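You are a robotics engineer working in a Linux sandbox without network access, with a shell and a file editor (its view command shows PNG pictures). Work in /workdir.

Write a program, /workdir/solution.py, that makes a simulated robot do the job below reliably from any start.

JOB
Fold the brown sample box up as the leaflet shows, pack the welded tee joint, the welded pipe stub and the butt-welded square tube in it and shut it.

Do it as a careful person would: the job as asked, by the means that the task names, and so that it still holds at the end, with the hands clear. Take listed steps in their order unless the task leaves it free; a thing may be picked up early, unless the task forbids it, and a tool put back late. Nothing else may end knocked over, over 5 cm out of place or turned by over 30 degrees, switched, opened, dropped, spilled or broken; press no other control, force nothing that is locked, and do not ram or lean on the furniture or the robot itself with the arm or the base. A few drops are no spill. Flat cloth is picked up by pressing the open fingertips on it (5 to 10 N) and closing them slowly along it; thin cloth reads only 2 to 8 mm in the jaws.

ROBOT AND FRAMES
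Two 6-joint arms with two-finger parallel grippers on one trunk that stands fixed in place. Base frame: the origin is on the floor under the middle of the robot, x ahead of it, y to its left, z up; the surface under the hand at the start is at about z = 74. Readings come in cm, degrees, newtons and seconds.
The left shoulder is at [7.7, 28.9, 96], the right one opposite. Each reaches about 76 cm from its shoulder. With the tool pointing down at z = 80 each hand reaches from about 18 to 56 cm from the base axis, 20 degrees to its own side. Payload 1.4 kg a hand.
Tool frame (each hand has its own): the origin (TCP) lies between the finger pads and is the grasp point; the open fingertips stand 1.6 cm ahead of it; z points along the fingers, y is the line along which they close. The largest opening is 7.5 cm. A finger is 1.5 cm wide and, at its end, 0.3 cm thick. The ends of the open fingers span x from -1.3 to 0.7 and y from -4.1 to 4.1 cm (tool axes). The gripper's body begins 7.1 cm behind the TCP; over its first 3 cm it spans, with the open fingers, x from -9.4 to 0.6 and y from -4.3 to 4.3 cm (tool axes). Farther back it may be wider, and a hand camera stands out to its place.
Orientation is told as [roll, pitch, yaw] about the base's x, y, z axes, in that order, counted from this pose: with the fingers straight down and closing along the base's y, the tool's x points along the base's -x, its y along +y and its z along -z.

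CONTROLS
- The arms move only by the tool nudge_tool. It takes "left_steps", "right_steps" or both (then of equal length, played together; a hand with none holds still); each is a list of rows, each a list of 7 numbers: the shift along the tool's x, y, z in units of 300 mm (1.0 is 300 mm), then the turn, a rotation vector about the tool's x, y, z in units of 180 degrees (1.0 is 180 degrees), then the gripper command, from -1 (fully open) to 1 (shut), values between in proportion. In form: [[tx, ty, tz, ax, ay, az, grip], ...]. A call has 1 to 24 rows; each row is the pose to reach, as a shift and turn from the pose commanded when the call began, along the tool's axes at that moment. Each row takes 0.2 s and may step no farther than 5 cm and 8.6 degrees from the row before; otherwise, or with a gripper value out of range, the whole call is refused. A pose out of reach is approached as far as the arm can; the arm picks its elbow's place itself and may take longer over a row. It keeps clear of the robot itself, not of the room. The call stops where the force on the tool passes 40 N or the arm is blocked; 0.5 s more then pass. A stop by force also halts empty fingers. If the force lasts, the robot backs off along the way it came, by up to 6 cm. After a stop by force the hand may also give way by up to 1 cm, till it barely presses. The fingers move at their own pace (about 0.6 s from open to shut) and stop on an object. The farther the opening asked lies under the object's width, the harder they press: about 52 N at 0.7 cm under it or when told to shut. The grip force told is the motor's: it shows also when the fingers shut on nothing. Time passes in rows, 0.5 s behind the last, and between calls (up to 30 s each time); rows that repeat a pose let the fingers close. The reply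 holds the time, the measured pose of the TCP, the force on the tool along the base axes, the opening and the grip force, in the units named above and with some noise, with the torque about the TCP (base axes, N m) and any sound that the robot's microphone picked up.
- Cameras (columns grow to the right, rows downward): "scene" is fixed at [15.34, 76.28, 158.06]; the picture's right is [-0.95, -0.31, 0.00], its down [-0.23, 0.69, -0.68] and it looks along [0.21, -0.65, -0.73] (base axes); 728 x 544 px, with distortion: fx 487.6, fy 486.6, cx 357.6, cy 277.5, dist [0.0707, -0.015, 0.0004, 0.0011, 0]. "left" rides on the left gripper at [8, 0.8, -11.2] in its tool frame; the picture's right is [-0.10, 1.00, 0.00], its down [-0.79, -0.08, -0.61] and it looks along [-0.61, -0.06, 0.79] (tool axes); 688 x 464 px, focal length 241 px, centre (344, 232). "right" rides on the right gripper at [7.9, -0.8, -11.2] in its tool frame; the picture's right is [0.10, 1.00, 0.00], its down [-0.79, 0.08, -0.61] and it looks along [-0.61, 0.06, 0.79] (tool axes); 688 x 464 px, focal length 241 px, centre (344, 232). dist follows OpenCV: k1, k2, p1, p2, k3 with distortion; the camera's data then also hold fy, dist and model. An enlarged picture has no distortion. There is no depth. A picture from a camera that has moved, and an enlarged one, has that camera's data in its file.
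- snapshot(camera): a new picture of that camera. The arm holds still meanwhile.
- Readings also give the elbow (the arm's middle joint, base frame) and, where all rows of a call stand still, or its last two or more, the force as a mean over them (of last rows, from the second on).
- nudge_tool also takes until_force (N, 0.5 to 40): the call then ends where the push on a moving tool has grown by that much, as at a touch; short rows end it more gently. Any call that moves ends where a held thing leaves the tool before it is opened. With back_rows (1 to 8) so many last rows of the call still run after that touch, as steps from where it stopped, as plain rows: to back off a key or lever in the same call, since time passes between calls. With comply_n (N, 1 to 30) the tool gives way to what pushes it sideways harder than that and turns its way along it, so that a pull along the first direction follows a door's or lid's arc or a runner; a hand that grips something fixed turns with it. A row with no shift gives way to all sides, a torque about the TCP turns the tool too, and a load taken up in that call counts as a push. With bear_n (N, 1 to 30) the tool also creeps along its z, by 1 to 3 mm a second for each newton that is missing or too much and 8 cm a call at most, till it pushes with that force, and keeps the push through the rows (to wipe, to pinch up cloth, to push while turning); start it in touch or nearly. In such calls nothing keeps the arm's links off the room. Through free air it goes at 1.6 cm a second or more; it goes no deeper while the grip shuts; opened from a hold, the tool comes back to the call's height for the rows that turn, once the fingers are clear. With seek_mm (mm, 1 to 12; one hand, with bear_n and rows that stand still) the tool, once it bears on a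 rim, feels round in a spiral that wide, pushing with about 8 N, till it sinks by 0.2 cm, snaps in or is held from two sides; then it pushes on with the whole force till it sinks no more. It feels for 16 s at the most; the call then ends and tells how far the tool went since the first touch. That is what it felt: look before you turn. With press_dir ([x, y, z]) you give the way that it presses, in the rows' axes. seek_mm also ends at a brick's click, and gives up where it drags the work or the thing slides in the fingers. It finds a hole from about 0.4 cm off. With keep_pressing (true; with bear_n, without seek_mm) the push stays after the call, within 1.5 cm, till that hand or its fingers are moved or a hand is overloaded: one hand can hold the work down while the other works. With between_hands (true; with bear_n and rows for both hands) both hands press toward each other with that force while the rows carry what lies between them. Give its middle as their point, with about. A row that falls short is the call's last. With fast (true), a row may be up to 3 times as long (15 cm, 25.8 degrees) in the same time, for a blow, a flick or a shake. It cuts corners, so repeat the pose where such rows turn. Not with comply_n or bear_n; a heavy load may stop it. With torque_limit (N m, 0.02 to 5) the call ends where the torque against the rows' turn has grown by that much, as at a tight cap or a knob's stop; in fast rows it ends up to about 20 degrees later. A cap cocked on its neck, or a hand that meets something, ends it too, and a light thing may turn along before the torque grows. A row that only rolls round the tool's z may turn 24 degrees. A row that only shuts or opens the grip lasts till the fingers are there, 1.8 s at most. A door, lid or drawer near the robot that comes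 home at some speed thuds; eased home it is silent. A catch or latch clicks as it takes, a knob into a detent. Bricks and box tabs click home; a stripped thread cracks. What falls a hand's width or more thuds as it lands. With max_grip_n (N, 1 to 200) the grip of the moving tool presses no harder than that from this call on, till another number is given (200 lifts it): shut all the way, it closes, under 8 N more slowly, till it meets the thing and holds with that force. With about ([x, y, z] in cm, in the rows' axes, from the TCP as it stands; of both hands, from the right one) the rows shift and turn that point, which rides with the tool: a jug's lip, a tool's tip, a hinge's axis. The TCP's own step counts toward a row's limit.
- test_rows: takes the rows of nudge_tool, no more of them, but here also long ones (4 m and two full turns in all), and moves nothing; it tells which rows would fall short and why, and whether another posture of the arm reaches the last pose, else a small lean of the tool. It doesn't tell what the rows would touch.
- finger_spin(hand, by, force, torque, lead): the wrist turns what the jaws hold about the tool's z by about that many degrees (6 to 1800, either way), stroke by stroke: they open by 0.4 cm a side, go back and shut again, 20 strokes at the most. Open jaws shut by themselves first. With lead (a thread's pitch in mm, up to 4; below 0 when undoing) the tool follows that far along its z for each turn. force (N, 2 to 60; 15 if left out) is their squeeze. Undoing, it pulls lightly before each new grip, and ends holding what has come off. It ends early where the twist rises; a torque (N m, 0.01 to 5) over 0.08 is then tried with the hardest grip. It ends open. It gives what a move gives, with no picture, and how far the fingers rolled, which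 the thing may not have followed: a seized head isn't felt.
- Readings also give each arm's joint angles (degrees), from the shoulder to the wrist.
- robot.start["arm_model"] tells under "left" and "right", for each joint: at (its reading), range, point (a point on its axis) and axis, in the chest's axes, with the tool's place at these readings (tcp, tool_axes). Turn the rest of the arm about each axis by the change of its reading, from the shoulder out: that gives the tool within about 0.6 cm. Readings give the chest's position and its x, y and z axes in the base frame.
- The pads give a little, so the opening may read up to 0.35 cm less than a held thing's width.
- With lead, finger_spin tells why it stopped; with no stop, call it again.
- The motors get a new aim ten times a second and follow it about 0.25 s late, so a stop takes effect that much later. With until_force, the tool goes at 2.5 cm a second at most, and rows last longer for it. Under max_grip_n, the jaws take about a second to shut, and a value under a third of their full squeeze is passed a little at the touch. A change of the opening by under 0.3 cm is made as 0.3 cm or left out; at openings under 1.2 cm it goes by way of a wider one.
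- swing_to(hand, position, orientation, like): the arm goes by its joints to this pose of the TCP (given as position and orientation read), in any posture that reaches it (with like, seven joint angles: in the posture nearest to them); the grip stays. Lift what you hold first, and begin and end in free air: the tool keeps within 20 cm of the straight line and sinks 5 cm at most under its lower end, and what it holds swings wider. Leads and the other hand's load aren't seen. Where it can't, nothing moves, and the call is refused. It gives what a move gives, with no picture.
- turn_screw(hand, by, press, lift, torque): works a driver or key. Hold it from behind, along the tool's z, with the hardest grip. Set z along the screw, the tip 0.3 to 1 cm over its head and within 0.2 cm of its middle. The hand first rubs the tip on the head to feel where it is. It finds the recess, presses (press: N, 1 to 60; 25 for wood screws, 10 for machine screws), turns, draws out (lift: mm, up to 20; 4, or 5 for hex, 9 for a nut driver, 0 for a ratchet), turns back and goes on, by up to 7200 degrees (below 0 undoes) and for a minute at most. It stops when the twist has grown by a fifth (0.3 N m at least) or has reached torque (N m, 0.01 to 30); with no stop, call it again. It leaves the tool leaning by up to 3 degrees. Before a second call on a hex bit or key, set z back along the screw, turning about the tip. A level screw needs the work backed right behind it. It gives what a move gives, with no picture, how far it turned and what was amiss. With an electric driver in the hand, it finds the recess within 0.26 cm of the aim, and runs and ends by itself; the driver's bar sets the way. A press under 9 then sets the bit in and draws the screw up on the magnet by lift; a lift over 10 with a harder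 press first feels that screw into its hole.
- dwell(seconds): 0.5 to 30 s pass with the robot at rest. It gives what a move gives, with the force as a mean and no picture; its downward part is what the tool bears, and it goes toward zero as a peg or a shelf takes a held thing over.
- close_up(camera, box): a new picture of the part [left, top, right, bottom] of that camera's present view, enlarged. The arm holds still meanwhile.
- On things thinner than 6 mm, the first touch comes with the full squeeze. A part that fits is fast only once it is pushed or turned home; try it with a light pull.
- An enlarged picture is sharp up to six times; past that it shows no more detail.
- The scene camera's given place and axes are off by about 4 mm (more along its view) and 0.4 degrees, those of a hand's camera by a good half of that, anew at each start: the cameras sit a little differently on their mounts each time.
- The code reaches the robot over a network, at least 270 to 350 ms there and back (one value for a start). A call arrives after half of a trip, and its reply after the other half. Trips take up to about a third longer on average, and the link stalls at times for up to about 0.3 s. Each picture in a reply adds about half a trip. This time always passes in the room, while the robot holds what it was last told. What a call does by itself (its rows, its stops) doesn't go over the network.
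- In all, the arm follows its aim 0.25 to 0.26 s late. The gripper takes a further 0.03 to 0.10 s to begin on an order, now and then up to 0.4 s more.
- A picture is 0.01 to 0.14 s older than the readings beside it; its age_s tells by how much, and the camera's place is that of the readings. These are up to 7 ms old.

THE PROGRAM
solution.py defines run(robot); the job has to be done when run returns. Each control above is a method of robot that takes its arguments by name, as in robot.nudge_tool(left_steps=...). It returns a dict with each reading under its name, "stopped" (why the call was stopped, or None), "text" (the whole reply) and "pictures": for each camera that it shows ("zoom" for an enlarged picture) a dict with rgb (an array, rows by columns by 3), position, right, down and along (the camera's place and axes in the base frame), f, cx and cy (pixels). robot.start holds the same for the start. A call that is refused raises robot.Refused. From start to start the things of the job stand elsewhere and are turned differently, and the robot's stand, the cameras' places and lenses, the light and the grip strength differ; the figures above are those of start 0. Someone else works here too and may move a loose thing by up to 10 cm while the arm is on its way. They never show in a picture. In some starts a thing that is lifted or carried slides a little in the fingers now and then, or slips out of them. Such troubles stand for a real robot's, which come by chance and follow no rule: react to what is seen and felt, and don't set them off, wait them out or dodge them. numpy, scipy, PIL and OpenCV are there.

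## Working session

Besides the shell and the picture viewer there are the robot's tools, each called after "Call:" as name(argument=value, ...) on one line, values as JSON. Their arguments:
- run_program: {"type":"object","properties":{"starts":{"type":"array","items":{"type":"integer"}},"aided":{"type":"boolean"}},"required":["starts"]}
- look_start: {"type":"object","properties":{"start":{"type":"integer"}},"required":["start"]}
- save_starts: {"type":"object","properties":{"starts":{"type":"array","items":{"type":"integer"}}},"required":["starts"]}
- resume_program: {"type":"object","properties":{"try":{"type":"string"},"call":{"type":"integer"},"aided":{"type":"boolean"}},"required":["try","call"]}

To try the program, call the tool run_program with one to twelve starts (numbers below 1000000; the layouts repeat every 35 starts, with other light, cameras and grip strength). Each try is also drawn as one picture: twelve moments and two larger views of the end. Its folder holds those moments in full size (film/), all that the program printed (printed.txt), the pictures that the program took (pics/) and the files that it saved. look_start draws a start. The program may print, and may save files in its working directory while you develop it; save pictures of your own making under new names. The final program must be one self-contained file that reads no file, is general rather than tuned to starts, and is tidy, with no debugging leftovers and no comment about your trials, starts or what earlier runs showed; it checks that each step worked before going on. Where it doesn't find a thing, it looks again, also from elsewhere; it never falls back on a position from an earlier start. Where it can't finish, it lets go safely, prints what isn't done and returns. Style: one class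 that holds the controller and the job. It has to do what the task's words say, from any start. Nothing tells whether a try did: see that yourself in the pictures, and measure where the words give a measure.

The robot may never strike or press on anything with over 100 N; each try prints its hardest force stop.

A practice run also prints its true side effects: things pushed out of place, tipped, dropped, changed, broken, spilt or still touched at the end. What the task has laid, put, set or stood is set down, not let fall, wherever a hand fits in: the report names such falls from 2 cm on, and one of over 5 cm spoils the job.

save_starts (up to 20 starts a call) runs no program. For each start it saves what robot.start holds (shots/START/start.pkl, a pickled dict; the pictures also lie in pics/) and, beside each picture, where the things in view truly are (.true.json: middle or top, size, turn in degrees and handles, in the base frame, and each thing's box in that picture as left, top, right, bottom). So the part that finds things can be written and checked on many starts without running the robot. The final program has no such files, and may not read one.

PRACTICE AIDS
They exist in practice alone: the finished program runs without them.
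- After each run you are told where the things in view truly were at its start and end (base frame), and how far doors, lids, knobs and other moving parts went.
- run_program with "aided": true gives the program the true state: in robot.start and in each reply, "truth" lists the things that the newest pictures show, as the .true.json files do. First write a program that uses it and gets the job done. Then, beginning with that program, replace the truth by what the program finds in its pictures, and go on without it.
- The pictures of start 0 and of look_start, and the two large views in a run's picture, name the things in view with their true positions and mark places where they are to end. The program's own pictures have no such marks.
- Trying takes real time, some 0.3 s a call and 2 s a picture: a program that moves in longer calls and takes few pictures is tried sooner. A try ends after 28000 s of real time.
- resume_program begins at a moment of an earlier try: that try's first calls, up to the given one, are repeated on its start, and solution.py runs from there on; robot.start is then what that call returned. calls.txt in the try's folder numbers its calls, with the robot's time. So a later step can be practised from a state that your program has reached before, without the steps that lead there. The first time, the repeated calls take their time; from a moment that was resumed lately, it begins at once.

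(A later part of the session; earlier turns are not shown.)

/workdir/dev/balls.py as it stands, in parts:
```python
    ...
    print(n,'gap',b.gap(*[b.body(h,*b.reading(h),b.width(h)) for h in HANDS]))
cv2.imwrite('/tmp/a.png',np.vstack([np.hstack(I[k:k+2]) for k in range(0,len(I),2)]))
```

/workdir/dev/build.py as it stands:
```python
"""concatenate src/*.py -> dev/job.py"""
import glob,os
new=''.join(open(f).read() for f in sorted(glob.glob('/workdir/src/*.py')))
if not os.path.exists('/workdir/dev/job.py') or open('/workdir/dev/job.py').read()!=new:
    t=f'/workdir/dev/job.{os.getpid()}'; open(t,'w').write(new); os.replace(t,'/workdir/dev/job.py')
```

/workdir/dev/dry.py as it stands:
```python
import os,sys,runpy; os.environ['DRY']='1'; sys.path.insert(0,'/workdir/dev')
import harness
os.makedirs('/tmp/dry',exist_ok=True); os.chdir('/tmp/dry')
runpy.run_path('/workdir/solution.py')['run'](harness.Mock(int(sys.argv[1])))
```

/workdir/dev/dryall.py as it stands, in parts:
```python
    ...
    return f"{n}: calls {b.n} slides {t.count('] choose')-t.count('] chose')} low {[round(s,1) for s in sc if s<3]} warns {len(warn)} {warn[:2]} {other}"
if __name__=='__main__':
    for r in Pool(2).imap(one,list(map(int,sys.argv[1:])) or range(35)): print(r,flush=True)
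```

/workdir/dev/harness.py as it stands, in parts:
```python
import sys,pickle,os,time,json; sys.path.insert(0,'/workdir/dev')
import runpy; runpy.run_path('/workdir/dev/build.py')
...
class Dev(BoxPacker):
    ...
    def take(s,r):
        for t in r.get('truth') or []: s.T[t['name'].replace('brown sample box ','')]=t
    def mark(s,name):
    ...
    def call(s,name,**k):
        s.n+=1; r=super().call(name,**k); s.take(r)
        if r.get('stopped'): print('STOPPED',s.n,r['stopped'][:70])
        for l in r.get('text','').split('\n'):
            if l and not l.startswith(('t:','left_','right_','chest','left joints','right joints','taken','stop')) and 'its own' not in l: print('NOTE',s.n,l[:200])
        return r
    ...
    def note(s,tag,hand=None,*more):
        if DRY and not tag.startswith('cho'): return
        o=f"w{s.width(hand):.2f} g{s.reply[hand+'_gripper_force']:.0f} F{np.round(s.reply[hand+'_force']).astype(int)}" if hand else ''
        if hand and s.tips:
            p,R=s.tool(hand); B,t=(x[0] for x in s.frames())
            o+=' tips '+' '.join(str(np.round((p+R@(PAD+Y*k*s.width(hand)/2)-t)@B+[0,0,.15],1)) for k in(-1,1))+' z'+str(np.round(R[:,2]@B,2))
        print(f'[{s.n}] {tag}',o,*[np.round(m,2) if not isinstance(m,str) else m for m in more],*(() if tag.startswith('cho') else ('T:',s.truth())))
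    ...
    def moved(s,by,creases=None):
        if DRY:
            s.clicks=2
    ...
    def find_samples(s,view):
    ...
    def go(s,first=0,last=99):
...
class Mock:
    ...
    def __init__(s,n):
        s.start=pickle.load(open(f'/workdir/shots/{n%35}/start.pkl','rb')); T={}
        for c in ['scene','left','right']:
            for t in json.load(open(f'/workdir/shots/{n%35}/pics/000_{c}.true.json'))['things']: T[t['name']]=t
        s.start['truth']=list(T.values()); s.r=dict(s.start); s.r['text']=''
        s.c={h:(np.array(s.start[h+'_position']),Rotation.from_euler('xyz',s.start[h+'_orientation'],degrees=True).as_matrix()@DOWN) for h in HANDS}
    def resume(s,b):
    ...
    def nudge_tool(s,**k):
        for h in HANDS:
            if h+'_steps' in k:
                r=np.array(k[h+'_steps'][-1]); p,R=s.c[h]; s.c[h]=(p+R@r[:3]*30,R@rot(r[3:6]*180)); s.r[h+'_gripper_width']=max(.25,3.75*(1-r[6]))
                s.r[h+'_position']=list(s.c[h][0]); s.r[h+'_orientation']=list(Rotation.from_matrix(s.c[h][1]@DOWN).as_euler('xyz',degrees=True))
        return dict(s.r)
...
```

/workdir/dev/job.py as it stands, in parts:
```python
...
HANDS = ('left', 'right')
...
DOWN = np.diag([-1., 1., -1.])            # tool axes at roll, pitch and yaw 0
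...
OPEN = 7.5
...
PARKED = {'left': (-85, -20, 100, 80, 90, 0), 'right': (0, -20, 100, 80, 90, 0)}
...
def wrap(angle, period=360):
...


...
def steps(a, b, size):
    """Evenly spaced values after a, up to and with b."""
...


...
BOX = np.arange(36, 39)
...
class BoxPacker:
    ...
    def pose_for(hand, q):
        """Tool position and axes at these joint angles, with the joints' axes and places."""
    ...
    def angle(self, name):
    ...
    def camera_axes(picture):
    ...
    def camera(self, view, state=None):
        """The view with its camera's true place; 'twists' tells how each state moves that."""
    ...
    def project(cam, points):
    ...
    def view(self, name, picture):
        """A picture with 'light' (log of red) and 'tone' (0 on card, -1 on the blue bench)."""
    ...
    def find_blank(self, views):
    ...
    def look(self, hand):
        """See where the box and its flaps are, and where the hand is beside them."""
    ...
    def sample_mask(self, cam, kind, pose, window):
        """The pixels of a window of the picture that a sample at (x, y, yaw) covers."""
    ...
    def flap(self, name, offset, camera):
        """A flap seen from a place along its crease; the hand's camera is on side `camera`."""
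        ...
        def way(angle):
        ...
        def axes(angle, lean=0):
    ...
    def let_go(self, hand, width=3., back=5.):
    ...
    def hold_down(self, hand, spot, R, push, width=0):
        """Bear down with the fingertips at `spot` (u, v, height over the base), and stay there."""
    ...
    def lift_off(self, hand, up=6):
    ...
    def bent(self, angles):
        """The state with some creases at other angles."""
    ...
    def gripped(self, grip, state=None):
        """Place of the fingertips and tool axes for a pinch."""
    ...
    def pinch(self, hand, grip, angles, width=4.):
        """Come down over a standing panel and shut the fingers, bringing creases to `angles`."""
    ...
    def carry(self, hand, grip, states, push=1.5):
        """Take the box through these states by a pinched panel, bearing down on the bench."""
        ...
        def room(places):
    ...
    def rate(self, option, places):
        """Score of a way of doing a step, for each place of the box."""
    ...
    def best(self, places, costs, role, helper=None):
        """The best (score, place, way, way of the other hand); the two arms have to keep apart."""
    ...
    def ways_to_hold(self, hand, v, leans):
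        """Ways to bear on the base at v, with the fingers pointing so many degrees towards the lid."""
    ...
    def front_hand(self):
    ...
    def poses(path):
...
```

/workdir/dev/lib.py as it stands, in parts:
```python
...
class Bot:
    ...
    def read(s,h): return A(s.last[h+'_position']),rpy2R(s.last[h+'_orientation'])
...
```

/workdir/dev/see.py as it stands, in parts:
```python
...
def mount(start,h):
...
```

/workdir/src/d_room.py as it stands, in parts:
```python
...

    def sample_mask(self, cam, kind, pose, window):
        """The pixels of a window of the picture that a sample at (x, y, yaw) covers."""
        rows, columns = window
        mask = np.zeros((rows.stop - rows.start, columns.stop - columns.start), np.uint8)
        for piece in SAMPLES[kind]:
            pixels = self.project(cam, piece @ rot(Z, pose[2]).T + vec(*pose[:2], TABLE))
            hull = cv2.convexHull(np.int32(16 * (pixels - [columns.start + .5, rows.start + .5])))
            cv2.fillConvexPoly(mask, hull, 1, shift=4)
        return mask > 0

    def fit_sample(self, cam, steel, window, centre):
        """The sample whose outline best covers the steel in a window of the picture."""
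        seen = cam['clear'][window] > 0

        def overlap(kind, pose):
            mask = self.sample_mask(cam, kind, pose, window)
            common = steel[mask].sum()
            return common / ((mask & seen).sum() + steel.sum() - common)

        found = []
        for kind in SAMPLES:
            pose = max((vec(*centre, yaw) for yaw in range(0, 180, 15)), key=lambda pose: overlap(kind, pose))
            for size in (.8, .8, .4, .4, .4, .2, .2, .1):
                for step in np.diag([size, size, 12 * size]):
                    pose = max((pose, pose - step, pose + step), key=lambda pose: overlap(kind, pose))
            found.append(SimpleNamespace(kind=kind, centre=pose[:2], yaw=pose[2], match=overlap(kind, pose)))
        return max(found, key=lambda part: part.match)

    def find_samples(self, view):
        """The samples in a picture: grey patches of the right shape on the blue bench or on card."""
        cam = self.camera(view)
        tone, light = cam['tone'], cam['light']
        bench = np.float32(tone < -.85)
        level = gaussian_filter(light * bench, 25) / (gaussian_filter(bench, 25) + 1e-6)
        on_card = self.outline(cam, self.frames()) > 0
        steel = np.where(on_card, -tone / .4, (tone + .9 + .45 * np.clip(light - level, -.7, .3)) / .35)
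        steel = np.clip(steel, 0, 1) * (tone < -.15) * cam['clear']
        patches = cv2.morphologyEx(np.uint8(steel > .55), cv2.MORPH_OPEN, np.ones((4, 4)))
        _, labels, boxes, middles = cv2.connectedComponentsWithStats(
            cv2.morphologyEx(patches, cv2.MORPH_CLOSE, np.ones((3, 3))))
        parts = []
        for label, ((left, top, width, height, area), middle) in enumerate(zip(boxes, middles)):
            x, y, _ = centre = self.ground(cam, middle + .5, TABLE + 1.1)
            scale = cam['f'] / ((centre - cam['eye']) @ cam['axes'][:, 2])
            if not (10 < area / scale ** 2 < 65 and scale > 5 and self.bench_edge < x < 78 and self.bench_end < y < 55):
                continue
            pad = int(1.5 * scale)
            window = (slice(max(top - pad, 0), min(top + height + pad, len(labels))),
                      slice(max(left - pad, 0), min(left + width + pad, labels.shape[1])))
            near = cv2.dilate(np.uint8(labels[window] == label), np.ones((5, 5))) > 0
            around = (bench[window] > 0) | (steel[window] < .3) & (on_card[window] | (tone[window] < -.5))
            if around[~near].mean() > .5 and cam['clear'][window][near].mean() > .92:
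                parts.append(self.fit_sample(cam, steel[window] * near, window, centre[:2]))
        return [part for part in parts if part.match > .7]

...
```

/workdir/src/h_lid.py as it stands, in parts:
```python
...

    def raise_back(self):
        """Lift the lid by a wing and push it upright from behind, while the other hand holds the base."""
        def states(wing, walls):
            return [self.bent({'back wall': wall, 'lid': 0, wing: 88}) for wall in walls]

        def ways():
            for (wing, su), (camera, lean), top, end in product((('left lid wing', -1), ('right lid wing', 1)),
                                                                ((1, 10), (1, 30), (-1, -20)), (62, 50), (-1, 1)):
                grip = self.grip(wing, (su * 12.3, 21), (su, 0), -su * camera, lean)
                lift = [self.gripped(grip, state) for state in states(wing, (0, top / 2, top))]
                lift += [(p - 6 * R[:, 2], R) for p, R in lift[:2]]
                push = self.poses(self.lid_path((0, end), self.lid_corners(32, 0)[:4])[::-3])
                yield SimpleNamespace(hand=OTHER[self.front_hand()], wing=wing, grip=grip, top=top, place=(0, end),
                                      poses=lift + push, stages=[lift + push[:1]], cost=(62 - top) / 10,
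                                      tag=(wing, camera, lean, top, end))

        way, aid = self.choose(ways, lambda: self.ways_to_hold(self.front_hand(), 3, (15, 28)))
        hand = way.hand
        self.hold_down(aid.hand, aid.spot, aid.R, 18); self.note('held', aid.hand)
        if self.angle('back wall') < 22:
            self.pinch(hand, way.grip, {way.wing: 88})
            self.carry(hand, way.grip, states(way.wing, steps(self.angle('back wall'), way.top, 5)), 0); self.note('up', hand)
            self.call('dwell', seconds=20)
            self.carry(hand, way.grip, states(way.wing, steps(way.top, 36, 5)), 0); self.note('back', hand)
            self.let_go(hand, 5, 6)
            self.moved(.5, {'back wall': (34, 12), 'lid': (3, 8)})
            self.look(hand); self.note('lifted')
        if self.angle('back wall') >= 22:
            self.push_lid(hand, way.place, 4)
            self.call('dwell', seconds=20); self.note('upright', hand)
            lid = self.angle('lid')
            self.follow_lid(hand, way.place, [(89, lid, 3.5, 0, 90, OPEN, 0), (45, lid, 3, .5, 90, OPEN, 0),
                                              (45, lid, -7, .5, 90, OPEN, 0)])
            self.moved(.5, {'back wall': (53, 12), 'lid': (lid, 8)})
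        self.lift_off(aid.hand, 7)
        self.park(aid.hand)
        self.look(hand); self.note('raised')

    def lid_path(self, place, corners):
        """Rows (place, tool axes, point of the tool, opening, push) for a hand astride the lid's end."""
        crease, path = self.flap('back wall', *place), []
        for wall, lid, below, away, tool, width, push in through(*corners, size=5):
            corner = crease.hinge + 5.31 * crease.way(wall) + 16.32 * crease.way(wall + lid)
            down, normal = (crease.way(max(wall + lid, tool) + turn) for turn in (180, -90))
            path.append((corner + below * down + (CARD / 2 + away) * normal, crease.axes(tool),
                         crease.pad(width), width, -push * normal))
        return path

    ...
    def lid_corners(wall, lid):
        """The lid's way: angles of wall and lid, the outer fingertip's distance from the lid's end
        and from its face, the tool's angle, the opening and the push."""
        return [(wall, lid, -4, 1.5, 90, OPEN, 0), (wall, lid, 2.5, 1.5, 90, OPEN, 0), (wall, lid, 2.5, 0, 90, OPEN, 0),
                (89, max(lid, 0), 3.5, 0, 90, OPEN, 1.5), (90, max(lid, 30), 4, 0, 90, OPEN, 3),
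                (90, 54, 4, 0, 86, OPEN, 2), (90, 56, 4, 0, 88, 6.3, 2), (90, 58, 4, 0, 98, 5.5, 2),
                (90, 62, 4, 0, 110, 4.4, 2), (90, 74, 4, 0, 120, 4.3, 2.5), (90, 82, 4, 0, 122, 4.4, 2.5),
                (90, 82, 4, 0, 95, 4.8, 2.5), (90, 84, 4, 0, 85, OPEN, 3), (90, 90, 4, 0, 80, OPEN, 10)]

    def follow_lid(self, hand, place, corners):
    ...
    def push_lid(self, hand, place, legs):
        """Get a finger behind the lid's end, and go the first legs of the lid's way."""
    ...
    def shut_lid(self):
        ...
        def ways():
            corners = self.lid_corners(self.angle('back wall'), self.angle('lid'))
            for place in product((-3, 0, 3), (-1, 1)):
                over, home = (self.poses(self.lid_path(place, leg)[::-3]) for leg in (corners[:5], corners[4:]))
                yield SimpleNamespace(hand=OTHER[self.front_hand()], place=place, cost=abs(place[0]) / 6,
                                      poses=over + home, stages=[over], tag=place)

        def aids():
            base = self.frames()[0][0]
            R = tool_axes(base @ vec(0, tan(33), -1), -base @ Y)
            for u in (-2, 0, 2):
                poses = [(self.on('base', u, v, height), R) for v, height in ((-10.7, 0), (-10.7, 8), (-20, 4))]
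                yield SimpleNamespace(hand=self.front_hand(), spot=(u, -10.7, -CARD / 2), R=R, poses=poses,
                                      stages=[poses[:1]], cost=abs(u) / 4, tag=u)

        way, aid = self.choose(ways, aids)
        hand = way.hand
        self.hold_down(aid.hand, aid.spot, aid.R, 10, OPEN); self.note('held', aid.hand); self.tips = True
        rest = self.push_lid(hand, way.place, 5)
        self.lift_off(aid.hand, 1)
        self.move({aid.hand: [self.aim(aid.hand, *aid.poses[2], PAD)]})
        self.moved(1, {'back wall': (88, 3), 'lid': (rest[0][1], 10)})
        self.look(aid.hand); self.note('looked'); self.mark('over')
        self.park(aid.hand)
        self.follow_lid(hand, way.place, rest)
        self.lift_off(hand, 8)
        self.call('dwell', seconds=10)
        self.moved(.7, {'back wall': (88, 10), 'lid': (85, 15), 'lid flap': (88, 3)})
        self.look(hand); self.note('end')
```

```bash
cd /workdir; cat > dev/parts_dbg.py <<'E'
import sys,glob; sys.path.insert(0,'/workdir/dev')
from harness import *
def load(b,path):
    j=json.load(open(path[:-4]+'.json')); j={k:np.array(v) if isinstance(v,list) else v for k,v in j.items()}; j['rgb']=cv2.imread(path)[...,::-1]
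    name=path.split('_')[-1][:-4].replace('zoom','scene')
    b.reply=dict(b.reply)
    def put(h,p,R): b.reply[h+'_position']=p; b.reply[h+'_orientation']=Rotation.from_matrix(R@DOWN).as_euler('xyz',degrees=True); b.reply[h+'_gripper_width']=7.5
    for h in HANDS: put(h,*b.pose_for(h,PARKED[h])[:2])
    if name!='scene':
        o,m=b.mount[name]; R=b.camera_axes(j)@m.T; put(name,j['position']-R@o,R)
    return b.view(name,j)
def prep(run):
    n=int(run.split('start')[1]); m=Mock(n); b=Dev(m); b.bench_edge,b.bench_end=15,-50
    t=b.T['brown sample box']; b.state[BOX]=[*t['centre'][:2],t['yaw']]
    return b
if __name__=='__main__':
  I=[]
  for a in sys.argv[1:]:
    run,k=a.split(':'); b=prep(run); v=load(b,glob.glob(f'runs/{run}/pics/{k}_*.png')[0]); cam=b.camera(v)
    P=b.find_samples(v); print(a,[(p.kind,p.centre.round(1),round(p.match,2)) for p in P])
    st=b.steel(cam) if hasattr(b,'steel') else None
    im=v['rgb'][...,::-1]; t=cv2.applyColorMap(np.clip((v['tone']+1.3)*170,0,255).astype(np.uint8),cv2.COLORMAP_JET)*v['clear'][...,None]
    I.append(np.vstack([cv2.resize(x,(600,420)) for x in (im,t)]))
  cv2.imwrite('/tmp/a.png',np.hstack(I))
E
python3 dev/parts_dbg.py 091_start48:008 091_start67:008 091_start48:013
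```

```text
091_start48:008 [('pipe stub', array([ 50.8, -27.1]), np.float64(0.88)), ('tee joint', array([ 37.9, -26.1]), np.float64(0.89))]
091_start67:008 [('tee joint', array([ 50.4, -25.6]), np.float64(0.87)), ('pipe stub', array([ 31.8, -12.8]), np.float64(0.86))]
091_start48:013 [('pipe stub', array([ 50.9, -26.1]), np.float64(0.9))]
```

View /tmp/a.png

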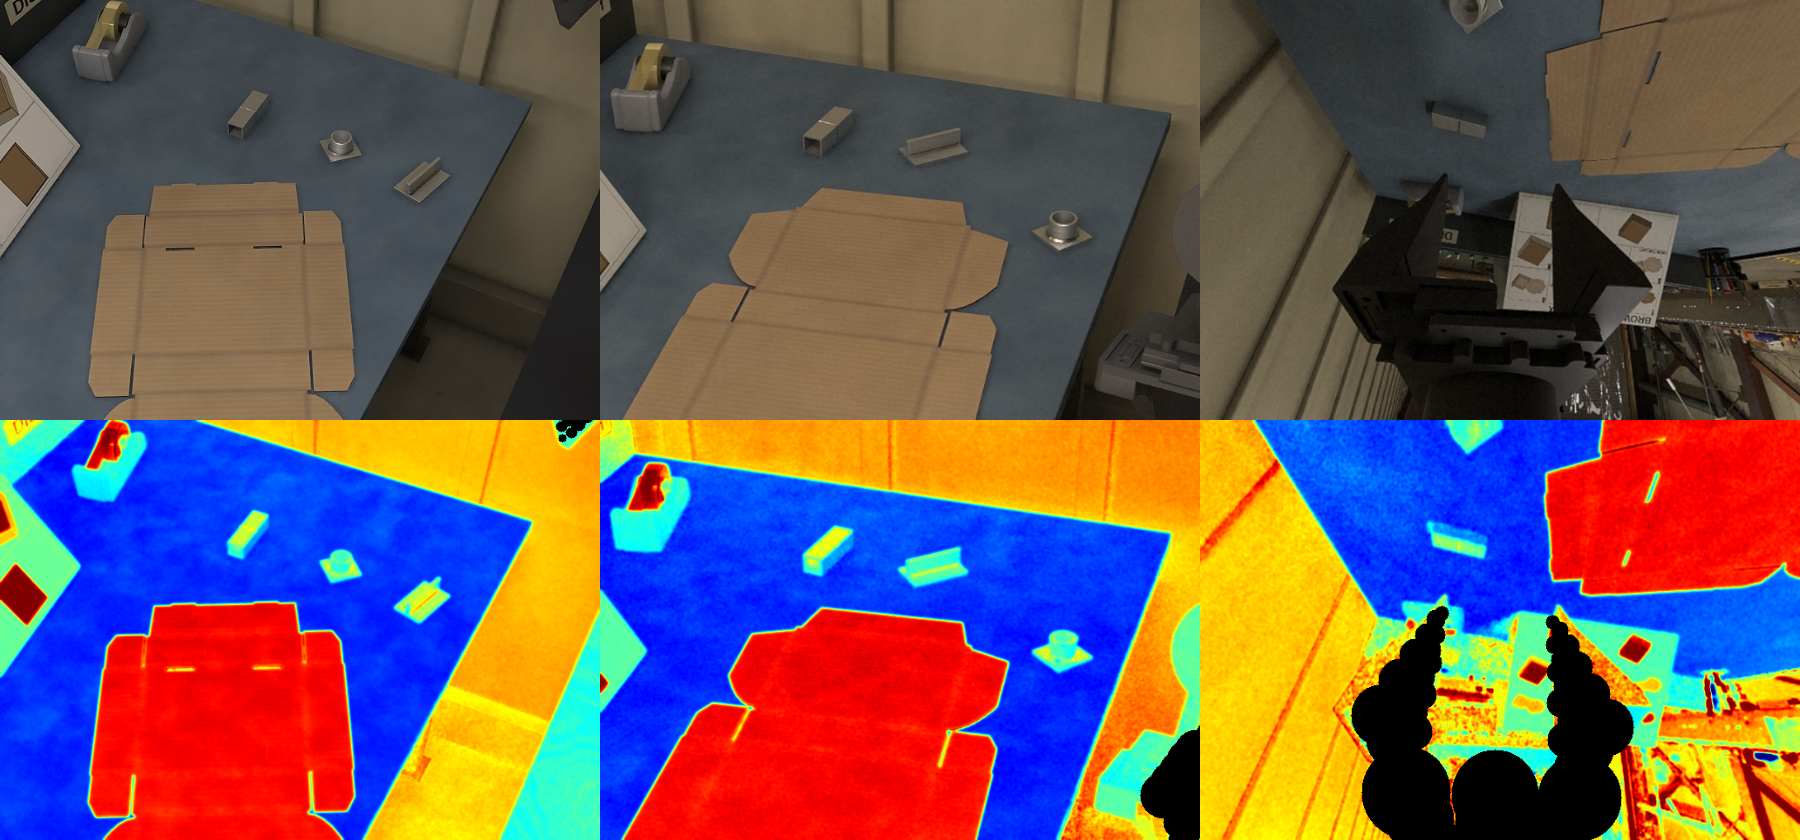

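```bash
cd /workdir; python3 - <<'E'
import sys; sys.path.insert(0,'/workdir/dev')
from harness import *
from collections import Counter
C=Counter()
for n in range(35):
    for t in Mock(n).start['truth']:
        if 'weld' in t['name'] or t['name']=='brown sample box': C[t['name'],tuple(t['size'])]+=1
for k in sorted(C): print(k,C[k])
from parts_dbg import *
for a in ('091_start48:008','091_start67:008','091_start48:013'):
    run,k=a.split(':'); b=prep(run); v=load(b,glob.glob(f'runs/{run}/pics/{k}_*.png')[0])
    f=b.fit_sample
    def g(cam,steel,window,centre):
        p=f(cam,steel,window,centre); print(a,p.kind,p.centre.round(1),round(p.yaw),round(p.match,2),steel.sum().round(),b.sample_mask(cam,p.kind,[*p.centre,p.yaw],window).sum()); return p
    b.fit_sample=g; b.find_samples(v)
E
```

```text
('brown sample box', (20.3, 17.3, 0.3)) 35
('butt-welded square tube', (8.0, 2.5, 2.5)) 35
('welded pipe stub', (4.6, 4.6, 2.7)) 35
('welded tee joint', (7.0, 4.4, 2.7)) 35
091_start48:008 square tube [ 65.9 -27.7] 97 0.62 1124.0 1765
091_start48:008 pipe stub [ 50.8 -27.1] 52 0.88 1341.0 1505
091_start48:008 tee joint [ 37.9 -26.1] 77 0.89 1971.0 2215
091_start67:008 square tube [ 63.4 -24.6] 91 0.62 1545.0 2330
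091_start67:008 tee joint [ 50.4 -25.6] 50 0.87 2457.0 2784
091_start67:008 tee joint [76.4  3.2] 103 0.57 4500.0 2696
091_start67:008 pipe stub [ 31.8 -12.8] 53 0.86 2081.0 2417
091_start48:013 pipe stub [ 50.9 -26.1] 47 0.9 1416.0 1465
091_start48:013 square tube [ 51.9 -15.4] 148 0.31 2387.0 4291
091_start48:013 square tube [ 67.8 -25.7] 86 0.55 919.0 1598
```

```bash
cd /workdir; cat > /tmp/crop.py <<'E'
import sys; sys.path.insert(0,'/workdir/dev')
from parts_dbg import *
A=['091_start48:008','091_start67:008','091_start48:013','091_start67:013','091_start58:008','091_start58:010','091_start53:008','084_start27:008']+['084_start27:'+p.split('/')[-1][:3] for p in sorted(glob.glob('runs/084_start27/pics/0[0-3]*_right.png'))[2:]]
cols=[]
for a in A:
    run,k=a.split(':'); b=prep(run); G=glob.glob(f'runs/{run}/pics/{k}_*.png')
    if not G: continue
    v=load(b,G[0]); cam=b.camera(v); t=[t for n,t in b.T.items() if 'tube' in n][0]
    c=b.project(cam,vec(*t['centre'])); s=cam['f']/((vec(*t['centre'])-cam['eye'])@cam['axes'][:,2])
    bench=np.float32(v['tone']<-.85); loc=lambda im: gaussian_filter(im*bench,25)/(gaussian_filter(bench,25)+1e-6)
    dt=v['tone']-loc(v['tone']); dl=v['light']-loc(v['light'])
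    M=np.array([[14/s,0,85-c[0]*14/s],[0,14/s,85-c[1]*14/s]]); w=lambda im: cv2.warpAffine(im,M,(170,170))
    cm=lambda x: cv2.applyColorMap(np.clip(x*255,0,255).astype(np.uint8),cv2.COLORMAP_JET)
    cols.append(np.vstack([w(np.ascontiguousarray(v['rgb'][...,::-1])),w(cm(dt/.7+.1)),w(cm(dl/2+.6))])); print(a,round(s,1),end='; ')
cv2.imwrite('/tmp/a.png',np.hstack(cols))
E
python3 /tmp/crop.py
```

```text
091_start48:008 8.4; 091_start67:008 10.2; 091_start48:013 7.5; 091_start67:013 8.0; 091_start53:008 11.7; 084_start27:008 9.8; 084_start27:011 12.3; 084_start27:028 7.5; 
```

View /tmp/a.png

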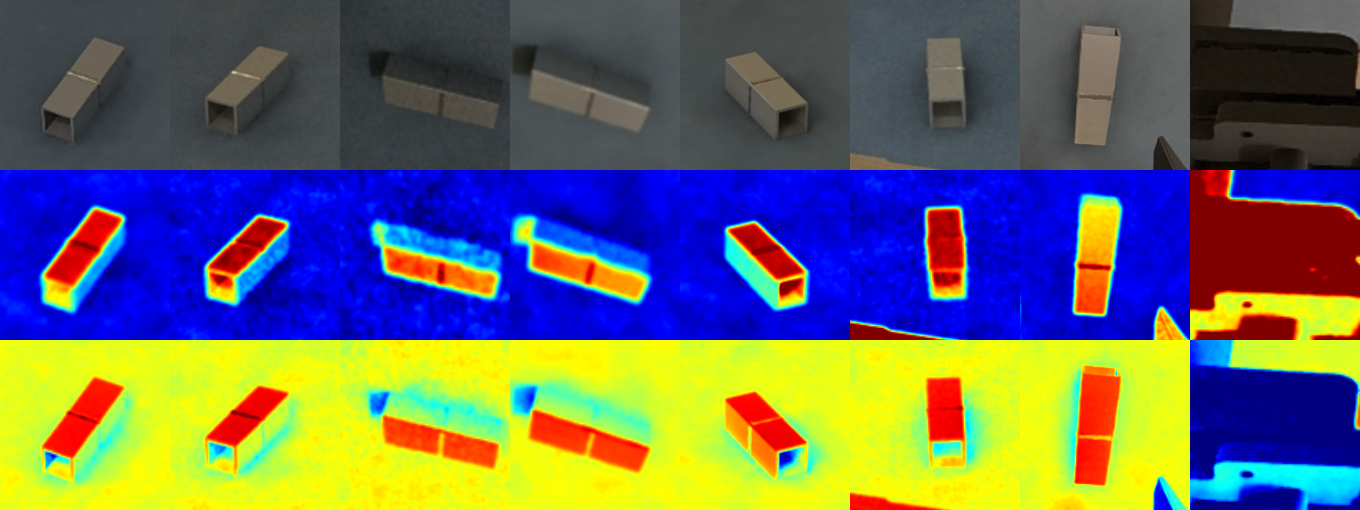

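```bash
cd /workdir; python3 - <<'E'
s=open('src/d_room.py').read()
a=s.index('    def sample_mask'); b=s.index('        found = []')
new='''    def sample_mask(self, cam, kind, pose, window):
        """How surely each pixel of a window shows steel, with a sample at (x, y, yaw).

        Upright faces mirror the bench, so that only the upward ones can be counted on."""
        rows, columns = window
        mask = np.zeros((rows.stop - rows.start, columns.stop - columns.start), np.float32)
        for corners, weight in ((slice(None), .25), (slice(1, None, 2), 1)):
            for piece in SAMPLES[kind]:
                pixels = self.project(cam, piece[corners] @ rot(Z, pose[2]).T + vec(*pose[:2], TABLE))
                hull = cv2.convexHull(np.int32(16 * (pixels - [columns.start + .5, rows.start + .5])))
                cv2.fillConvexPoly(mask, hull, weight, shift=4)
        return mask

    def fit_sample(self, cam, steel, window, centre):
        """The sample whose outline best covers the steel in a window of the picture."""
        bare = cam['clear'][window] * (1 - steel)

        def overlap(kind, pose):
            mask = self.sample_mask(cam, kind, pose, window)
            return steel[mask > 0].sum() / (steel.sum() + (mask * bare).sum())

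'''
s=s[:a]+new+s[b:]
s=s.replace("10 < area / scale ** 2 < 65 and scale > 5","6 < area / scale ** 2 < 65 and scale > 4.5")
open('src/d_room.py','w').write(s)
E
cat > dev/parts_all.py <<'E'
import sys; sys.path.insert(0,'/workdir/dev')
from parts_dbg import *
def show(b,v,tag,off=0):
    T={n:t for n,t in b.T.items() if 'weld' in n}; o=''
    for p in b.find_samples(v):
        k=min(T,key=lambda k:np.linalg.norm(T[k]['centre'][:2]-p.centre+off)); d=np.linalg.norm(T[k]['centre'][:2]-p.centre+off)
        a=abs(wrap(p.yaw-T[k]['yaw'],180))
        o+=f" {p.kind[:2]}{p.match*100:.0f}"+(f"(d{d:.1f})" if d>.9 else '')+(f"(a{a:.0f})" if a>7 and 'stub' not in k else '')+('' if p.kind in k else '(WRONG)')
    return f' |{tag}{o}' if o else ''
for run in sorted(glob.glob('runs/091*')):
    run=run[5:]; b=prep(run); print(run,''.join(show(b,load(b,p),p[-12:-4].split('/')[-1]) for p in sorted(glob.glob(f'runs/{run}/pics/*.png')) if '/000' not in p))
for n in range(0,35,2):
    m=Mock(n); b=Dev(m); V=[b.view(c,m.start['pictures'][c]) for c in ('scene','left','right')]; b.find_blank(V)
    print(n,''.join(show(b,v,v['name'][0],b.gauge[:2]) for v in V))
E
python3 dev/parts_all.py
```

```text
091_start48  |07_right te94(d2.7) pi84(d3.0) |008_zoom sq84 pi94 te93 |10_right te94(d1.6) pi88(d1.6) sq71(d1.6)(a7) |13_right pi91(d1.2) sq78(d1.4) |15_right te92(d1.8) sq80(d40.2)(a74)(WRONG) pi84(d1.6) sq73(d1.5)(a9) |18_right pi86(d3.3) |20_right sq76(d3.6) |23_right te86(d2.9) pi80(d3.2) |25_right te89(d1.3) pi86(d1.8) |28_right pi82(d1.1) sq81(d2.2) |30_right te93(d1.8)
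091_start53  |07_right sq74(d6.2)(WRONG) |008_zoom sq90(d1.6) pi91(d1.5) te92(d1.4)
091_start58  |06_right te88(d2.3) pi84(d2.9) |007_zoom sq88(d1.2) pi94(d1.1) |09_right pi79(d1.7) sq78(d1.6) |12_right pi82(d1.6) sq82(d0.9) |14_right te88(d1.7) sq76(d2.3)
091_start65  |05_scene te92 pi93 |07_right pi73(d1.5) sq77(d2.2) |008_zoom sq93 te94 pi94
091_start66  |07_right pi83 sq75(d48.1)(WRONG) te87(d1.9) |008_zoom te96(d1.3) sq94(d1.1) pi96(d1.0)
091_start67  |05_scene te90 pi90 |07_right pi76(d1.0) te92(d1.0) |008_zoom sq85 te94 pi91 |10_right te96 sq76(d0.9) |13_right pi89(d1.4)(WRONG) sq81 |15_right pi76 te95 sq75(d1.2) |18_right pi81 te96 sq77(d1.9) |20_right sq79(d1.5) |23_right pi83 te96(d1.2) sq75(d2.3) |25_right te94 sq70(d1.2)(a32) |28_right te95 sq80 |30_right pi73(d1.2)
0  |l sq96(d49.4)(a88) sq96 pi96 |r sq87(d33.3)(WRONG) sq95 pi93
2  |s pi92 te81 |l te93 pi95 sq91 te89(d25.2)(WRONG) |r sq90(d20.6)(a37)(WRONG) te95 sq93
4  |s pi84(d1.0)(WRONG) |l pi77(d17.3) pi88 te94 sq88 |r sq93(d22.5)(WRONG) pi91 te91 sq88
6  |l te88 pi90 |r pi74(d1.6)(a10)(WRONG) pi91 sq79
8  |l te96 pi91 |r te86 pi91 sq78(d1.2)(a11)
10  |l te97 pi91 |r te94
12  |l te94 pi93 |r te94 pi91 sq81(d1.5)
14  |s pi92 te92 |l sq94(d10.1)(a34)(WRONG) te96 pi95 sq91 |r te90 sq89
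16  |l te87 pi88 |r sq73(d33.4)(WRONG) te90 sq79
18  |l te97 pi94 |r te92 pi87
20  |l sq96 te96 pi94 |r te95 sq90 pi90
22  |s te94 pi93 |l te96 pi95 |r te95 pi90 sq84
24  |l te95 pi93 sq84 |r sq86(d37.1)(a10)(WRONG)
26  |l te96 pi90 |r te96 pi89
28  |l te95 pi92 |r te88 pi86
30  |s te91 |l pi94 sq82 |r pi93 sq82 te88
32  |s te94 pi93 |l pi94 te95 |r pi90 te95
34  |l pi96 te95 sq91 |r sq75(d10.7)(WRONG) pi94 te91 sq92
```

```bash
cd /workdir; python3 - <<'E'
s=open('src/d_room.py').read()
s=s.replace("""            if not (6 < area / scale ** 2 < 65 and scale > 4.5 and self.bench_edge < x < 78 and self.bench_end < y < 55):
                continue
""","""            whole = min(left, top, labels.shape[1] - left - width, len(labels) - top - height) > 1
            on_bench = self.bench_edge < x < 78 and self.bench_end < y < 55
            if not (whole and on_bench and scale > 4.5 and 6 < area / scale ** 2 < 65):
                continue
""")
open('src/d_room.py','w').write(s)

s=open('src/h_lid.py').read()
s=s.replace("""        return [(wall, lid, -4, 1.5, 90, OPEN, 0), (wall, lid, 2.5, 1.5, 90, OPEN, 0), (wall, lid, 2.5, 0, 90, OPEN, 0),
                (89, max(lid, 0), 3.5, 0, 90, OPEN, 1.5),""","""        tool, push = np.interp(wall + lid, [15, 40], [72, 90]), np.interp(wall + lid, [20, 45], [3.5, 0])
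        return [(wall, lid, -4, 1.5, tool, OPEN, 0), (wall, lid, 2.5, 1.5, tool, OPEN, 0),
                (wall, lid, 2.5, 0, tool, OPEN, push), (89, max(lid, 0), 3.5, 0, 90, OPEN, 1.5),""")
s=s.replace("self.lid_corners(32, 0)[:4])[::-3])","self.lid_corners(18, 0)[:4])[::-3])")
s=s.replace("""        if self.angle('back wall') < 22:""","""        if self.angle('back wall') < 11:""").replace("if self.angle('back wall') >= 22:","if self.angle('back wall') >= 11:")
s=s.replace("""            self.call('dwell', seconds=20)
            self.carry(hand, way.grip, states(way.wing, steps(way.top, 36, 5)), 0); self.note('back', hand)""","""            self.call('dwell', seconds=10)
            self.carry(hand, way.grip, states(way.wing, steps(way.top, 24, 5)), 0); self.note('back', hand)""")
s=s.replace("{'back wall': (34, 12), 'lid': (3, 8)}","{'back wall': (20, 10), 'lid': (0, 6)}").replace("(62, 50)","(64, 54)").replace("(62 - top)","(64 - top)")
s=s.replace("self.call('dwell', seconds=20); self.note('upright'","self.call('dwell', seconds=10); self.note('upright'")
s=s.replace("""(45, lid, 3, .5, 90, OPEN, 0),
                                              (45, lid, -7, .5, 90, OPEN, 0)])
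            self.moved(.5, {'back wall': (53, 12), 'lid': (lid, 8)})""","""(36, lid, 3, .5, 90, OPEN, 0),
                                              (36, lid, -9, .5, 90, OPEN, 0)])
            self.moved(.5, {'back wall': (44, 12), 'lid': (lid, 8)})""")
open('src/h_lid.py','w').write(s)
E
cat > solution.py <<'E'
import sys; sys.path.insert(0,'/workdir/dev')
from harness import *
def run(robot):
    b=Dev(robot,('090_start27',732)); b.show=('BW','L','LF','LLW','RLW')
    b.go(7)
E
python3 dev/dry.py 27; cat dev/dryall.py
```

```text
[732] choose  1.71 [ 28.89  16.22 -21.18]
[732] chose  left ('left lid wing', -1, -20, 54, -1) (-1, -20, 28) 1.71
WARN call 747 gap -0.1 joint 17 plat 13.3
WARN call 750 gap 0.5 joint 17 plat 12.6
MARK wallback call 756 t 2191.5
[756] choose  6.0 [ 28.89  16.22 -21.18]
[756] chose  right (-1, 24) None 6.0
[773] choose  5.93 [ 28.89  16.22 -21.18]
[773] chose  right (-1, 24) None 5.93
[788] choose  6.51 [ 28.89  16.22 -21.18]
[788] chose  right (-1, 12) None 6.51
MARK samplesthe call 803 t 2191.5
[803] choose  5.23 [ 33.  16. -14.]
[815] choose  8.92 [ 33.  16. -14.]
[815] chose  left (0, -1) 0 8.92
MARK over call 834 t 2191.5
MARK lidthe call 848 t 2191.5
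"""dry run of the whole job on several layouts: compact report"""
import os,sys,io,contextlib,re,traceback; os.environ['DRY']='1'; os.environ['OMP_NUM_THREADS']='1'; os.environ['OPENBLAS_NUM_THREADS']='1'; sys.path.insert(0,'/workdir/dev')
import harness
from multiprocessing import Pool
os.makedirs('/tmp/dry',exist_ok=True); os.chdir('/tmp/dry')
def one(n):
    o=io.StringIO()
    with contextlib.redirect_stdout(o):
        try: b=harness.Dev(harness.Mock(n)); b.go()
        except Exception: print('CRASH',traceback.format_exc()[-300:].replace('\n',' '))
    t=o.getvalue(); open(f'{n}.txt','w').write(t); L=t.split('\n')
    sc=[float(l.split()[-1]) for l in L if '] chose' in l]
    warn=[l[10:] for l in L if l.startswith('WARN')]
    other=sorted({l[:70] for l in L if l and not l.startswith(('[','MARK','WARN'))})
    return f"{n}: calls {b.n} slides {t.count('] choose')-t.count('] chose')} low {[round(s,1) for s in sc if s<3]} warns {len(warn)} {warn[:2]} {other}"
if __name__=='__main__':
    for r in Pool(2).imap(one,list(map(int,sys.argv[1:])) or range(35)): print(r,flush=True)
```

```bash
cd /workdir; cat > /tmp/an.py <<'E'
import os,sys; os.environ['DRY']='1'; sys.path.insert(0,'/workdir/dev')
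from harness import *
b=Dev(Mock(27),('090_start27',732)); b.parts={}; b.room[:]=50; b.bench_edge=15
class Stop(Exception): pass
def choose(role,helper=None):
    for x in (33,38,43):
      for y in (4,10,16,22):
        o=f'{x},{y}: '
        for yaw in (-28,-14,0,14,28):
            s,_,w,a=b.best(np.array([[x,y,yaw]],float),[0],role,helper); o+=f"{s:5.1f} {w.tag[0][0]}{w.tag[1:]}".replace(' ','')+f"{a.tag}".replace(' ','')+'  ' if s>0 else '   -   '
        print(o)
    raise Stop
b.choose=choose
try: b.raise_back()
except Stop: pass
E
python3 /tmp/an.py
```

```text
33,4: 1.8l(-1,-20,54,-1)(-1,-10,28)  1.0r(1,30,54,-1)(1,20,28)  5.0l(1,30,54,-1)(-1,-20,28)     -      -   
33,10: 1.7l(-1,-20,54,-1)(-1,-20,28)  1.8l(-1,-20,54,-1)(-1,-10,28)  1.2r(1,30,54,-1)(-1,20,28)     -      -   
33,16:    -   1.8l(-1,-20,54,-1)(-1,-10,28)  3.6l(-1,-20,54,-1)(-1,0,28)  0.2r(1,30,64,-1)(-1,20,28)     -   
33,22:    -      -   0.8r(-1,-20,54,-1)(1,20,28)  0.2r(1,30,64,-1)(-1,20,28)     -   
38,4:    -   2.1l(-1,-20,54,-1)(-1,0,28)  3.3l(1,30,54,-1)(-1,-20,28)     -      -   
38,10:    -   2.3l(-1,-20,54,-1)(-1,0,28)  2.5l(1,30,54,-1)(-1,-10,28)  1.9r(1,30,54,-1)(-1,20,28)     -   
38,16:    -   1.8l(-1,-20,54,-1)(-1,-10,28)  3.6l(-1,-20,54,-1)(-1,0,28)  3.6r(1,30,54,-1)(-1,20,28)     -   
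38,22:    -      -   0.7r(1,10,54,-1)(-1,20,28)     -      -   
43,4:    -      -      -      -      -   
43,10:    -      -   0.5l(1,30,54,-1)(-1,0,28)     -      -   
43,16:    -      -   1.7l(-1,-20,54,-1)(-1,20,28)     -      -   
43,22:    -      -      -      -      -   
```

```bash
cd /workdir; cat > /tmp/an.py <<'E'
import os,sys; os.environ['DRY']='1'; sys.path.insert(0,'/workdir/dev')
from harness import *
b=Dev(Mock(27),('090_start27',732)); b.parts={}; b.room[:]=50; b.bench_edge=15
self=b
def states(wing, walls): return [self.bent({'back wall': wall, 'lid': 0, wing: 88}) for wall in walls]
def lift():
    for (wing, su), (camera, lean), top in product((('left lid wing', -1), ('right lid wing', 1)),((1, 10), (1, 30), (1,40),(-1, -20)), (54,)):
        grip = self.grip(wing, (su * 12.3, 21), (su, 0), -su * camera, lean)
        lift = [self.gripped(grip, state) for state in states(wing, (0, top / 2, top))]
        lift += [(p - 6 * R[:, 2], R) for p, R in lift[:2]]
        yield SimpleNamespace(hand='left',poses=lift,stages=[lift],cost=0,tag=(wing[0],camera,lean))
def push():
    for end in (-1,1):
        push = self.poses(self.lid_path((0, end), self.lid_corners(18, 0)[:4])[::-3])
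        yield SimpleNamespace(hand='left',poses=push,stages=[push[:2]],cost=0,tag=(end,))
for role in (lift,push):
  for x in (33,39,45):
    for y in (4,13,22):
        o=f'{x},{y}: '
        for yaw in (-28,-14,0,14,28):
            P=np.array([[x,y,yaw]],float); s,_,w,a=b.best(P,[0],role,lambda: self.ways_to_hold('right', 3, (15, 28)))
            e=b.best(P,[0],role)[0]; ea=max(b.rate(a,P)[0] for a in self.ways_to_hold('right', 3, (15, 28)))
            o+=f"w{e:3.0f} a{ea:3.0f} "+(f"{s:4.1f} "+f"{w.tag}{a.tag}".replace(' ','').replace("'",'') if s>0 else '-').ljust(28)
        print(o)
E
python3 /tmp/an.py
```

```text
33,4: w  9 a  9  8.3 (l,-1,-20)(1,-10,28)   w  9 a  9  5.7 (r,1,30)(1,20,28)      w  8 a  9  5.2 (r,1,40)(-1,20,28)     w  9 a  9  5.8 (r,1,40)(-1,20,28)     w  9 a  9  7.7 (r,1,40)(-1,20,28)     
33,13: w  9 a  9  8.5 (l,-1,-20)(1,-10,28)   w  9 a  9  8.2 (l,-1,-20)(1,0,28)     w  9 a  9  6.3 (r,-1,-20)(-1,20,15)   w  9 a  9  5.4 (r,1,40)(-1,20,28)     w  9 a  9  6.6 (r,1,40)(-1,20,28)     
33,22: w  8 a  9  8.0 (l,-1,-20)(1,-10,28)   w  9 a  9  8.0 (l,-1,-20)(1,-10,28)   w  8 a  8  7.5 (l,-1,-20)(-1,20,28)   w  9 a  8  4.5 (r,-1,-20)(-1,20,28)   w  8 a  7  3.8 (r,1,30)(-1,20,28)     
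39,4: w  9 a  9  8.0 (l,-1,-20)(-1,20,28)   w  9 a  9  7.8 (l,-1,-20)(-1,20,28)   w  9 a  9  6.9 (l,1,40)(-1,-10,28)    w  8 a  9  3.2 (l,1,40)(-1,-10,28)    w  7 a  9  6.6 (r,1,40)(-1,10,28)     
39,13: w  8 a  9  8.3 (l,-1,-20)(1,-10,28)   w  9 a  9  8.0 (l,-1,-20)(-1,20,28)   w  9 a  9  3.7 (r,1,30)(-1,20,28)     w  8 a  8  5.6 (r,1,40)(-1,20,28)     w  9 a  8  7.3 (r,1,40)(-1,20,28)     
39,22: w -5 a -5 -                           w  9 a  2 -                           w  9 a -1 -                           w  9 a-10 -                           w  8 a-21 -                           
45,4: w  6 a  9  6.2 (l,-1,-20)(-1,10,28)   w  9 a  9  8.0 (l,-1,-20)(-1,20,28)   w  9 a  9  7.0 (l,1,40)(-1,0,28)      w  9 a  8  0.9 (l,1,40)(-1,20,28)     w  2 a  8 -                           
45,13: w -9 a  9 -                           w  9 a  8  8.0 (l,-1,-20)(-1,20,28)   w  9 a  8  7.8 (l,-1,-20)(-1,20,28)   w  9 a  7  3.9 (l,1,40)(-1,20,28)     w  2 a -5 -                           
45,22: w-20 a-31 -                           w  5 a-24 -                           w  9 a-19 -                           w  9 a-19 -                           w  7 a-33 -                           
33,4: w  8 a  9  5.2 (-1,)(-1,-20,28)       w  8 a  9  6.5 (-1,)(-1,-20,28)       w  9 a  9  7.5 (-1,)(-1,-20,28)       w  0 a  9  0.2 (-1,)(-1,0,28)         w -8 a  9 -                           
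33,13: w  2 a  9  1.7 (-1,)(1,20,15)         w  9 a  9  5.7 (-1,)(-1,-20,28)       w  9 a  9  7.4 (-1,)(-1,-20,28)       w  0 a  9  0.2 (-1,)(-1,0,28)         w -8 a  9 -                           
33,22: w-16 a  9 -                           w  7 a  9  2.2 (-1,)(1,20,28)         w  9 a  8  0.8 (-1,)(1,20,28)         w  0 a  8  0.2 (-1,)(-1,20,28)        w -8 a  7 -                           
39,4: w-20 a  9 -                           w  1 a  9  1.0 (-1,)(-1,0,28)         w  5 a  9  4.6 (-1,)(-1,0,28)         w  8 a  9  7.6 (-1,)(-1,-10,28)       w  1 a  9  1.1 (-1,)(-1,0,28)         
39,13: w-30 a  9 -                           w  5 a  9  4.8 (-1,)(-1,-10,28)       w  8 a  9  5.3 (-1,)(-1,0,28)         w  9 a  8  5.9 (-1,)(-1,10,28)        w  1 a  8  1.1 (-1,)(-1,20,28)        
39,22: w-37 a -5 -                           w-14 a  2 -                           w  8 a -1 -                           w  9 a-10 -                           w  1 a-21 -                           
45,4: w-61 a  9 -                           w-17 a  9 -                           w-17 a  9 -                           w -7 a  8 -                           w -1 a  8 -                           
45,13: w-49 a  9 -                           w-26 a  8 -                           w -2 a  8 -                           w  3 a  7  2.7 (-1,)(-1,20,28)        w  6 a -5 -                           
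45,22: w-52 a-31 -                           w-51 a-24 -                           w-12 a-19 -                           w  5 a-19 -                           w  8 a-33 -                           
```

```bash
cd /workdir; python3 - <<'E'
s=open('src/h_lid.py').read()
a=s.index('    def raise_back'); b=s.index('    def lid_path')
new='''    def lift_lid(self):
        """Break the back wall's crease: lift the lid by a wing, while the other hand holds the base."""
        def states(wing, walls):
            return [self.bent({'back wall': wall, 'lid': 0, wing: 88}) for wall in walls]

        def ways():
            for (wing, su), (camera, lean), top in product((('left lid wing', -1), ('right lid wing', 1)),
                                                           ((1, 20), (1, 38), (-1, -20)), (66, 55)):
                grip = self.grip(wing, (su * 12.3, 21), (su, 0), -su * camera, lean)
                poses = [self.gripped(grip, state) for state in states(wing, (0, top / 2, top))]
                poses += [(p - 6 * R[:, 2], R) for p, R in poses[:2]]
                yield SimpleNamespace(hand=OTHER[self.front_hand()], wing=wing, grip=grip, top=top, poses=poses,
                                      stages=[poses], cost=(66 - top) / 10, tag=(wing, camera, lean, top))

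        way, aid = self.choose(ways, lambda: self.ways_to_hold(self.front_hand(), 3, (15, 28)))
        hand = way.hand
        self.hold_down(aid.hand, aid.spot, aid.R, 18); self.note('held', aid.hand)
        self.pinch(hand, way.grip, {way.wing: 88})
        self.carry(hand, way.grip, states(way.wing, steps(self.angle('back wall'), way.top, 5)), 0); self.note('up', hand)
        self.call('dwell', seconds=8)
        self.carry(hand, way.grip, states(way.wing, steps(way.top, 24, 5)), 0)
        self.let_go(hand, 5, 6)
        self.lift_off(aid.hand, 7)
        self.moved(.5, {'back wall': (20, 10), 'lid': (0, 6), way.wing: (self.angle(way.wing), 4)})
        self.look(hand); self.note('lifted')

    def raise_back(self):
        """Push the lid upright from behind, while the other hand holds the base."""
        wall, lid = self.angle('back wall'), self.angle('lid')
        if wall < 10:
            return self.lift_lid()
        way, aid = self.choose(lambda: self.ways_astride_lid(self.lid_corners(wall, lid)[:4], []),
                               lambda: self.ways_to_hold(self.front_hand(), 1, (15, 28)))
        self.hold_down(aid.hand, aid.spot, aid.R, 16); self.note('held', aid.hand)
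        self.push_lid(way.hand, way.place, 4)
        self.call('dwell', seconds=8); self.note('upright', way.hand)
        self.follow_lid(way.hand, way.place, [(89, lid, 3.5, 0, 90, OPEN, 0), (36, lid, 3, .5, 88, OPEN, 0),
                                              (36, lid, -9, .5, 88, OPEN, 0)])
        self.lift_off(aid.hand, 7)
        self.moved(.5, {'back wall': (44, 12), 'lid': (lid, 8)})
        self.look(way.hand); self.note('raised')

    def ways_astride_lid(self, helped, alone):
        """Places for the hand on the lid's end; the other hand helps on the first part of its way."""
        for place in product((-3, 0, 3), (-1, 1), (0, 22)):
            helped_poses, lone_poses = (self.poses(self.lid_path(place, leg)[::-3]) for leg in (helped, alone))
            yield SimpleNamespace(hand=OTHER[self.front_hand()], place=place, cost=abs(place[0]) / 6 + place[2] / 20,
                                  poses=helped_poses + lone_poses, stages=[helped_poses], tag=place)

'''
s=s[:a]+new+s[b:]
s=s.replace("crease, path = self.flap('back wall', *place), []","crease, path = self.flap('back wall', *place[:2]), []")
s=s.replace("* normal, crease.axes(tool),","* normal, crease.axes(tool, place[2]),")
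a=s.index("        def ways():\n            corners = self.lid_corners"); b=s.index("        def aids():")
s=s[:a]+s[b:]
s=s.replace("""        way, aid = self.choose(ways, aids)""","""        corners = self.lid_corners(self.angle('back wall'), self.angle('lid'))
        way, aid = self.choose(lambda: self.ways_astride_lid(corners[:5], corners[4:]), aids)""")
open('src/h_lid.py','w').write(s)
E
python3 dev/dry.py 27
```

```text
[732] choose  8.07 [ 28.89  16.22 -21.18]
[732] chose  left (-3, -1, 0) (1, 10, 28) 8.07
WARN call 750 gap 15.3 joint -0 plat 15.9
MARK wallback call 753 t 2191.5
[753] choose  6.0 [ 28.89  16.22 -21.18]
[753] chose  right (-1, 24) None 6.0
[771] choose  5.93 [ 28.89  16.22 -21.18]
[771] chose  right (-1, 24) None 5.93
[786] choose  6.51 [ 28.89  16.22 -21.18]
[786] chose  right (-1, 12) None 6.51
MARK samplesthe call 801 t 2191.5
[801] choose  5.23 [ 33.  16. -14.]
[813] choose  8.92 [ 33.  16. -14.]
[813] chose  left (0, -1, 0) 0 8.92
MARK over call 832 t 2191.5
MARK lidthe call 846 t 2191.5
```

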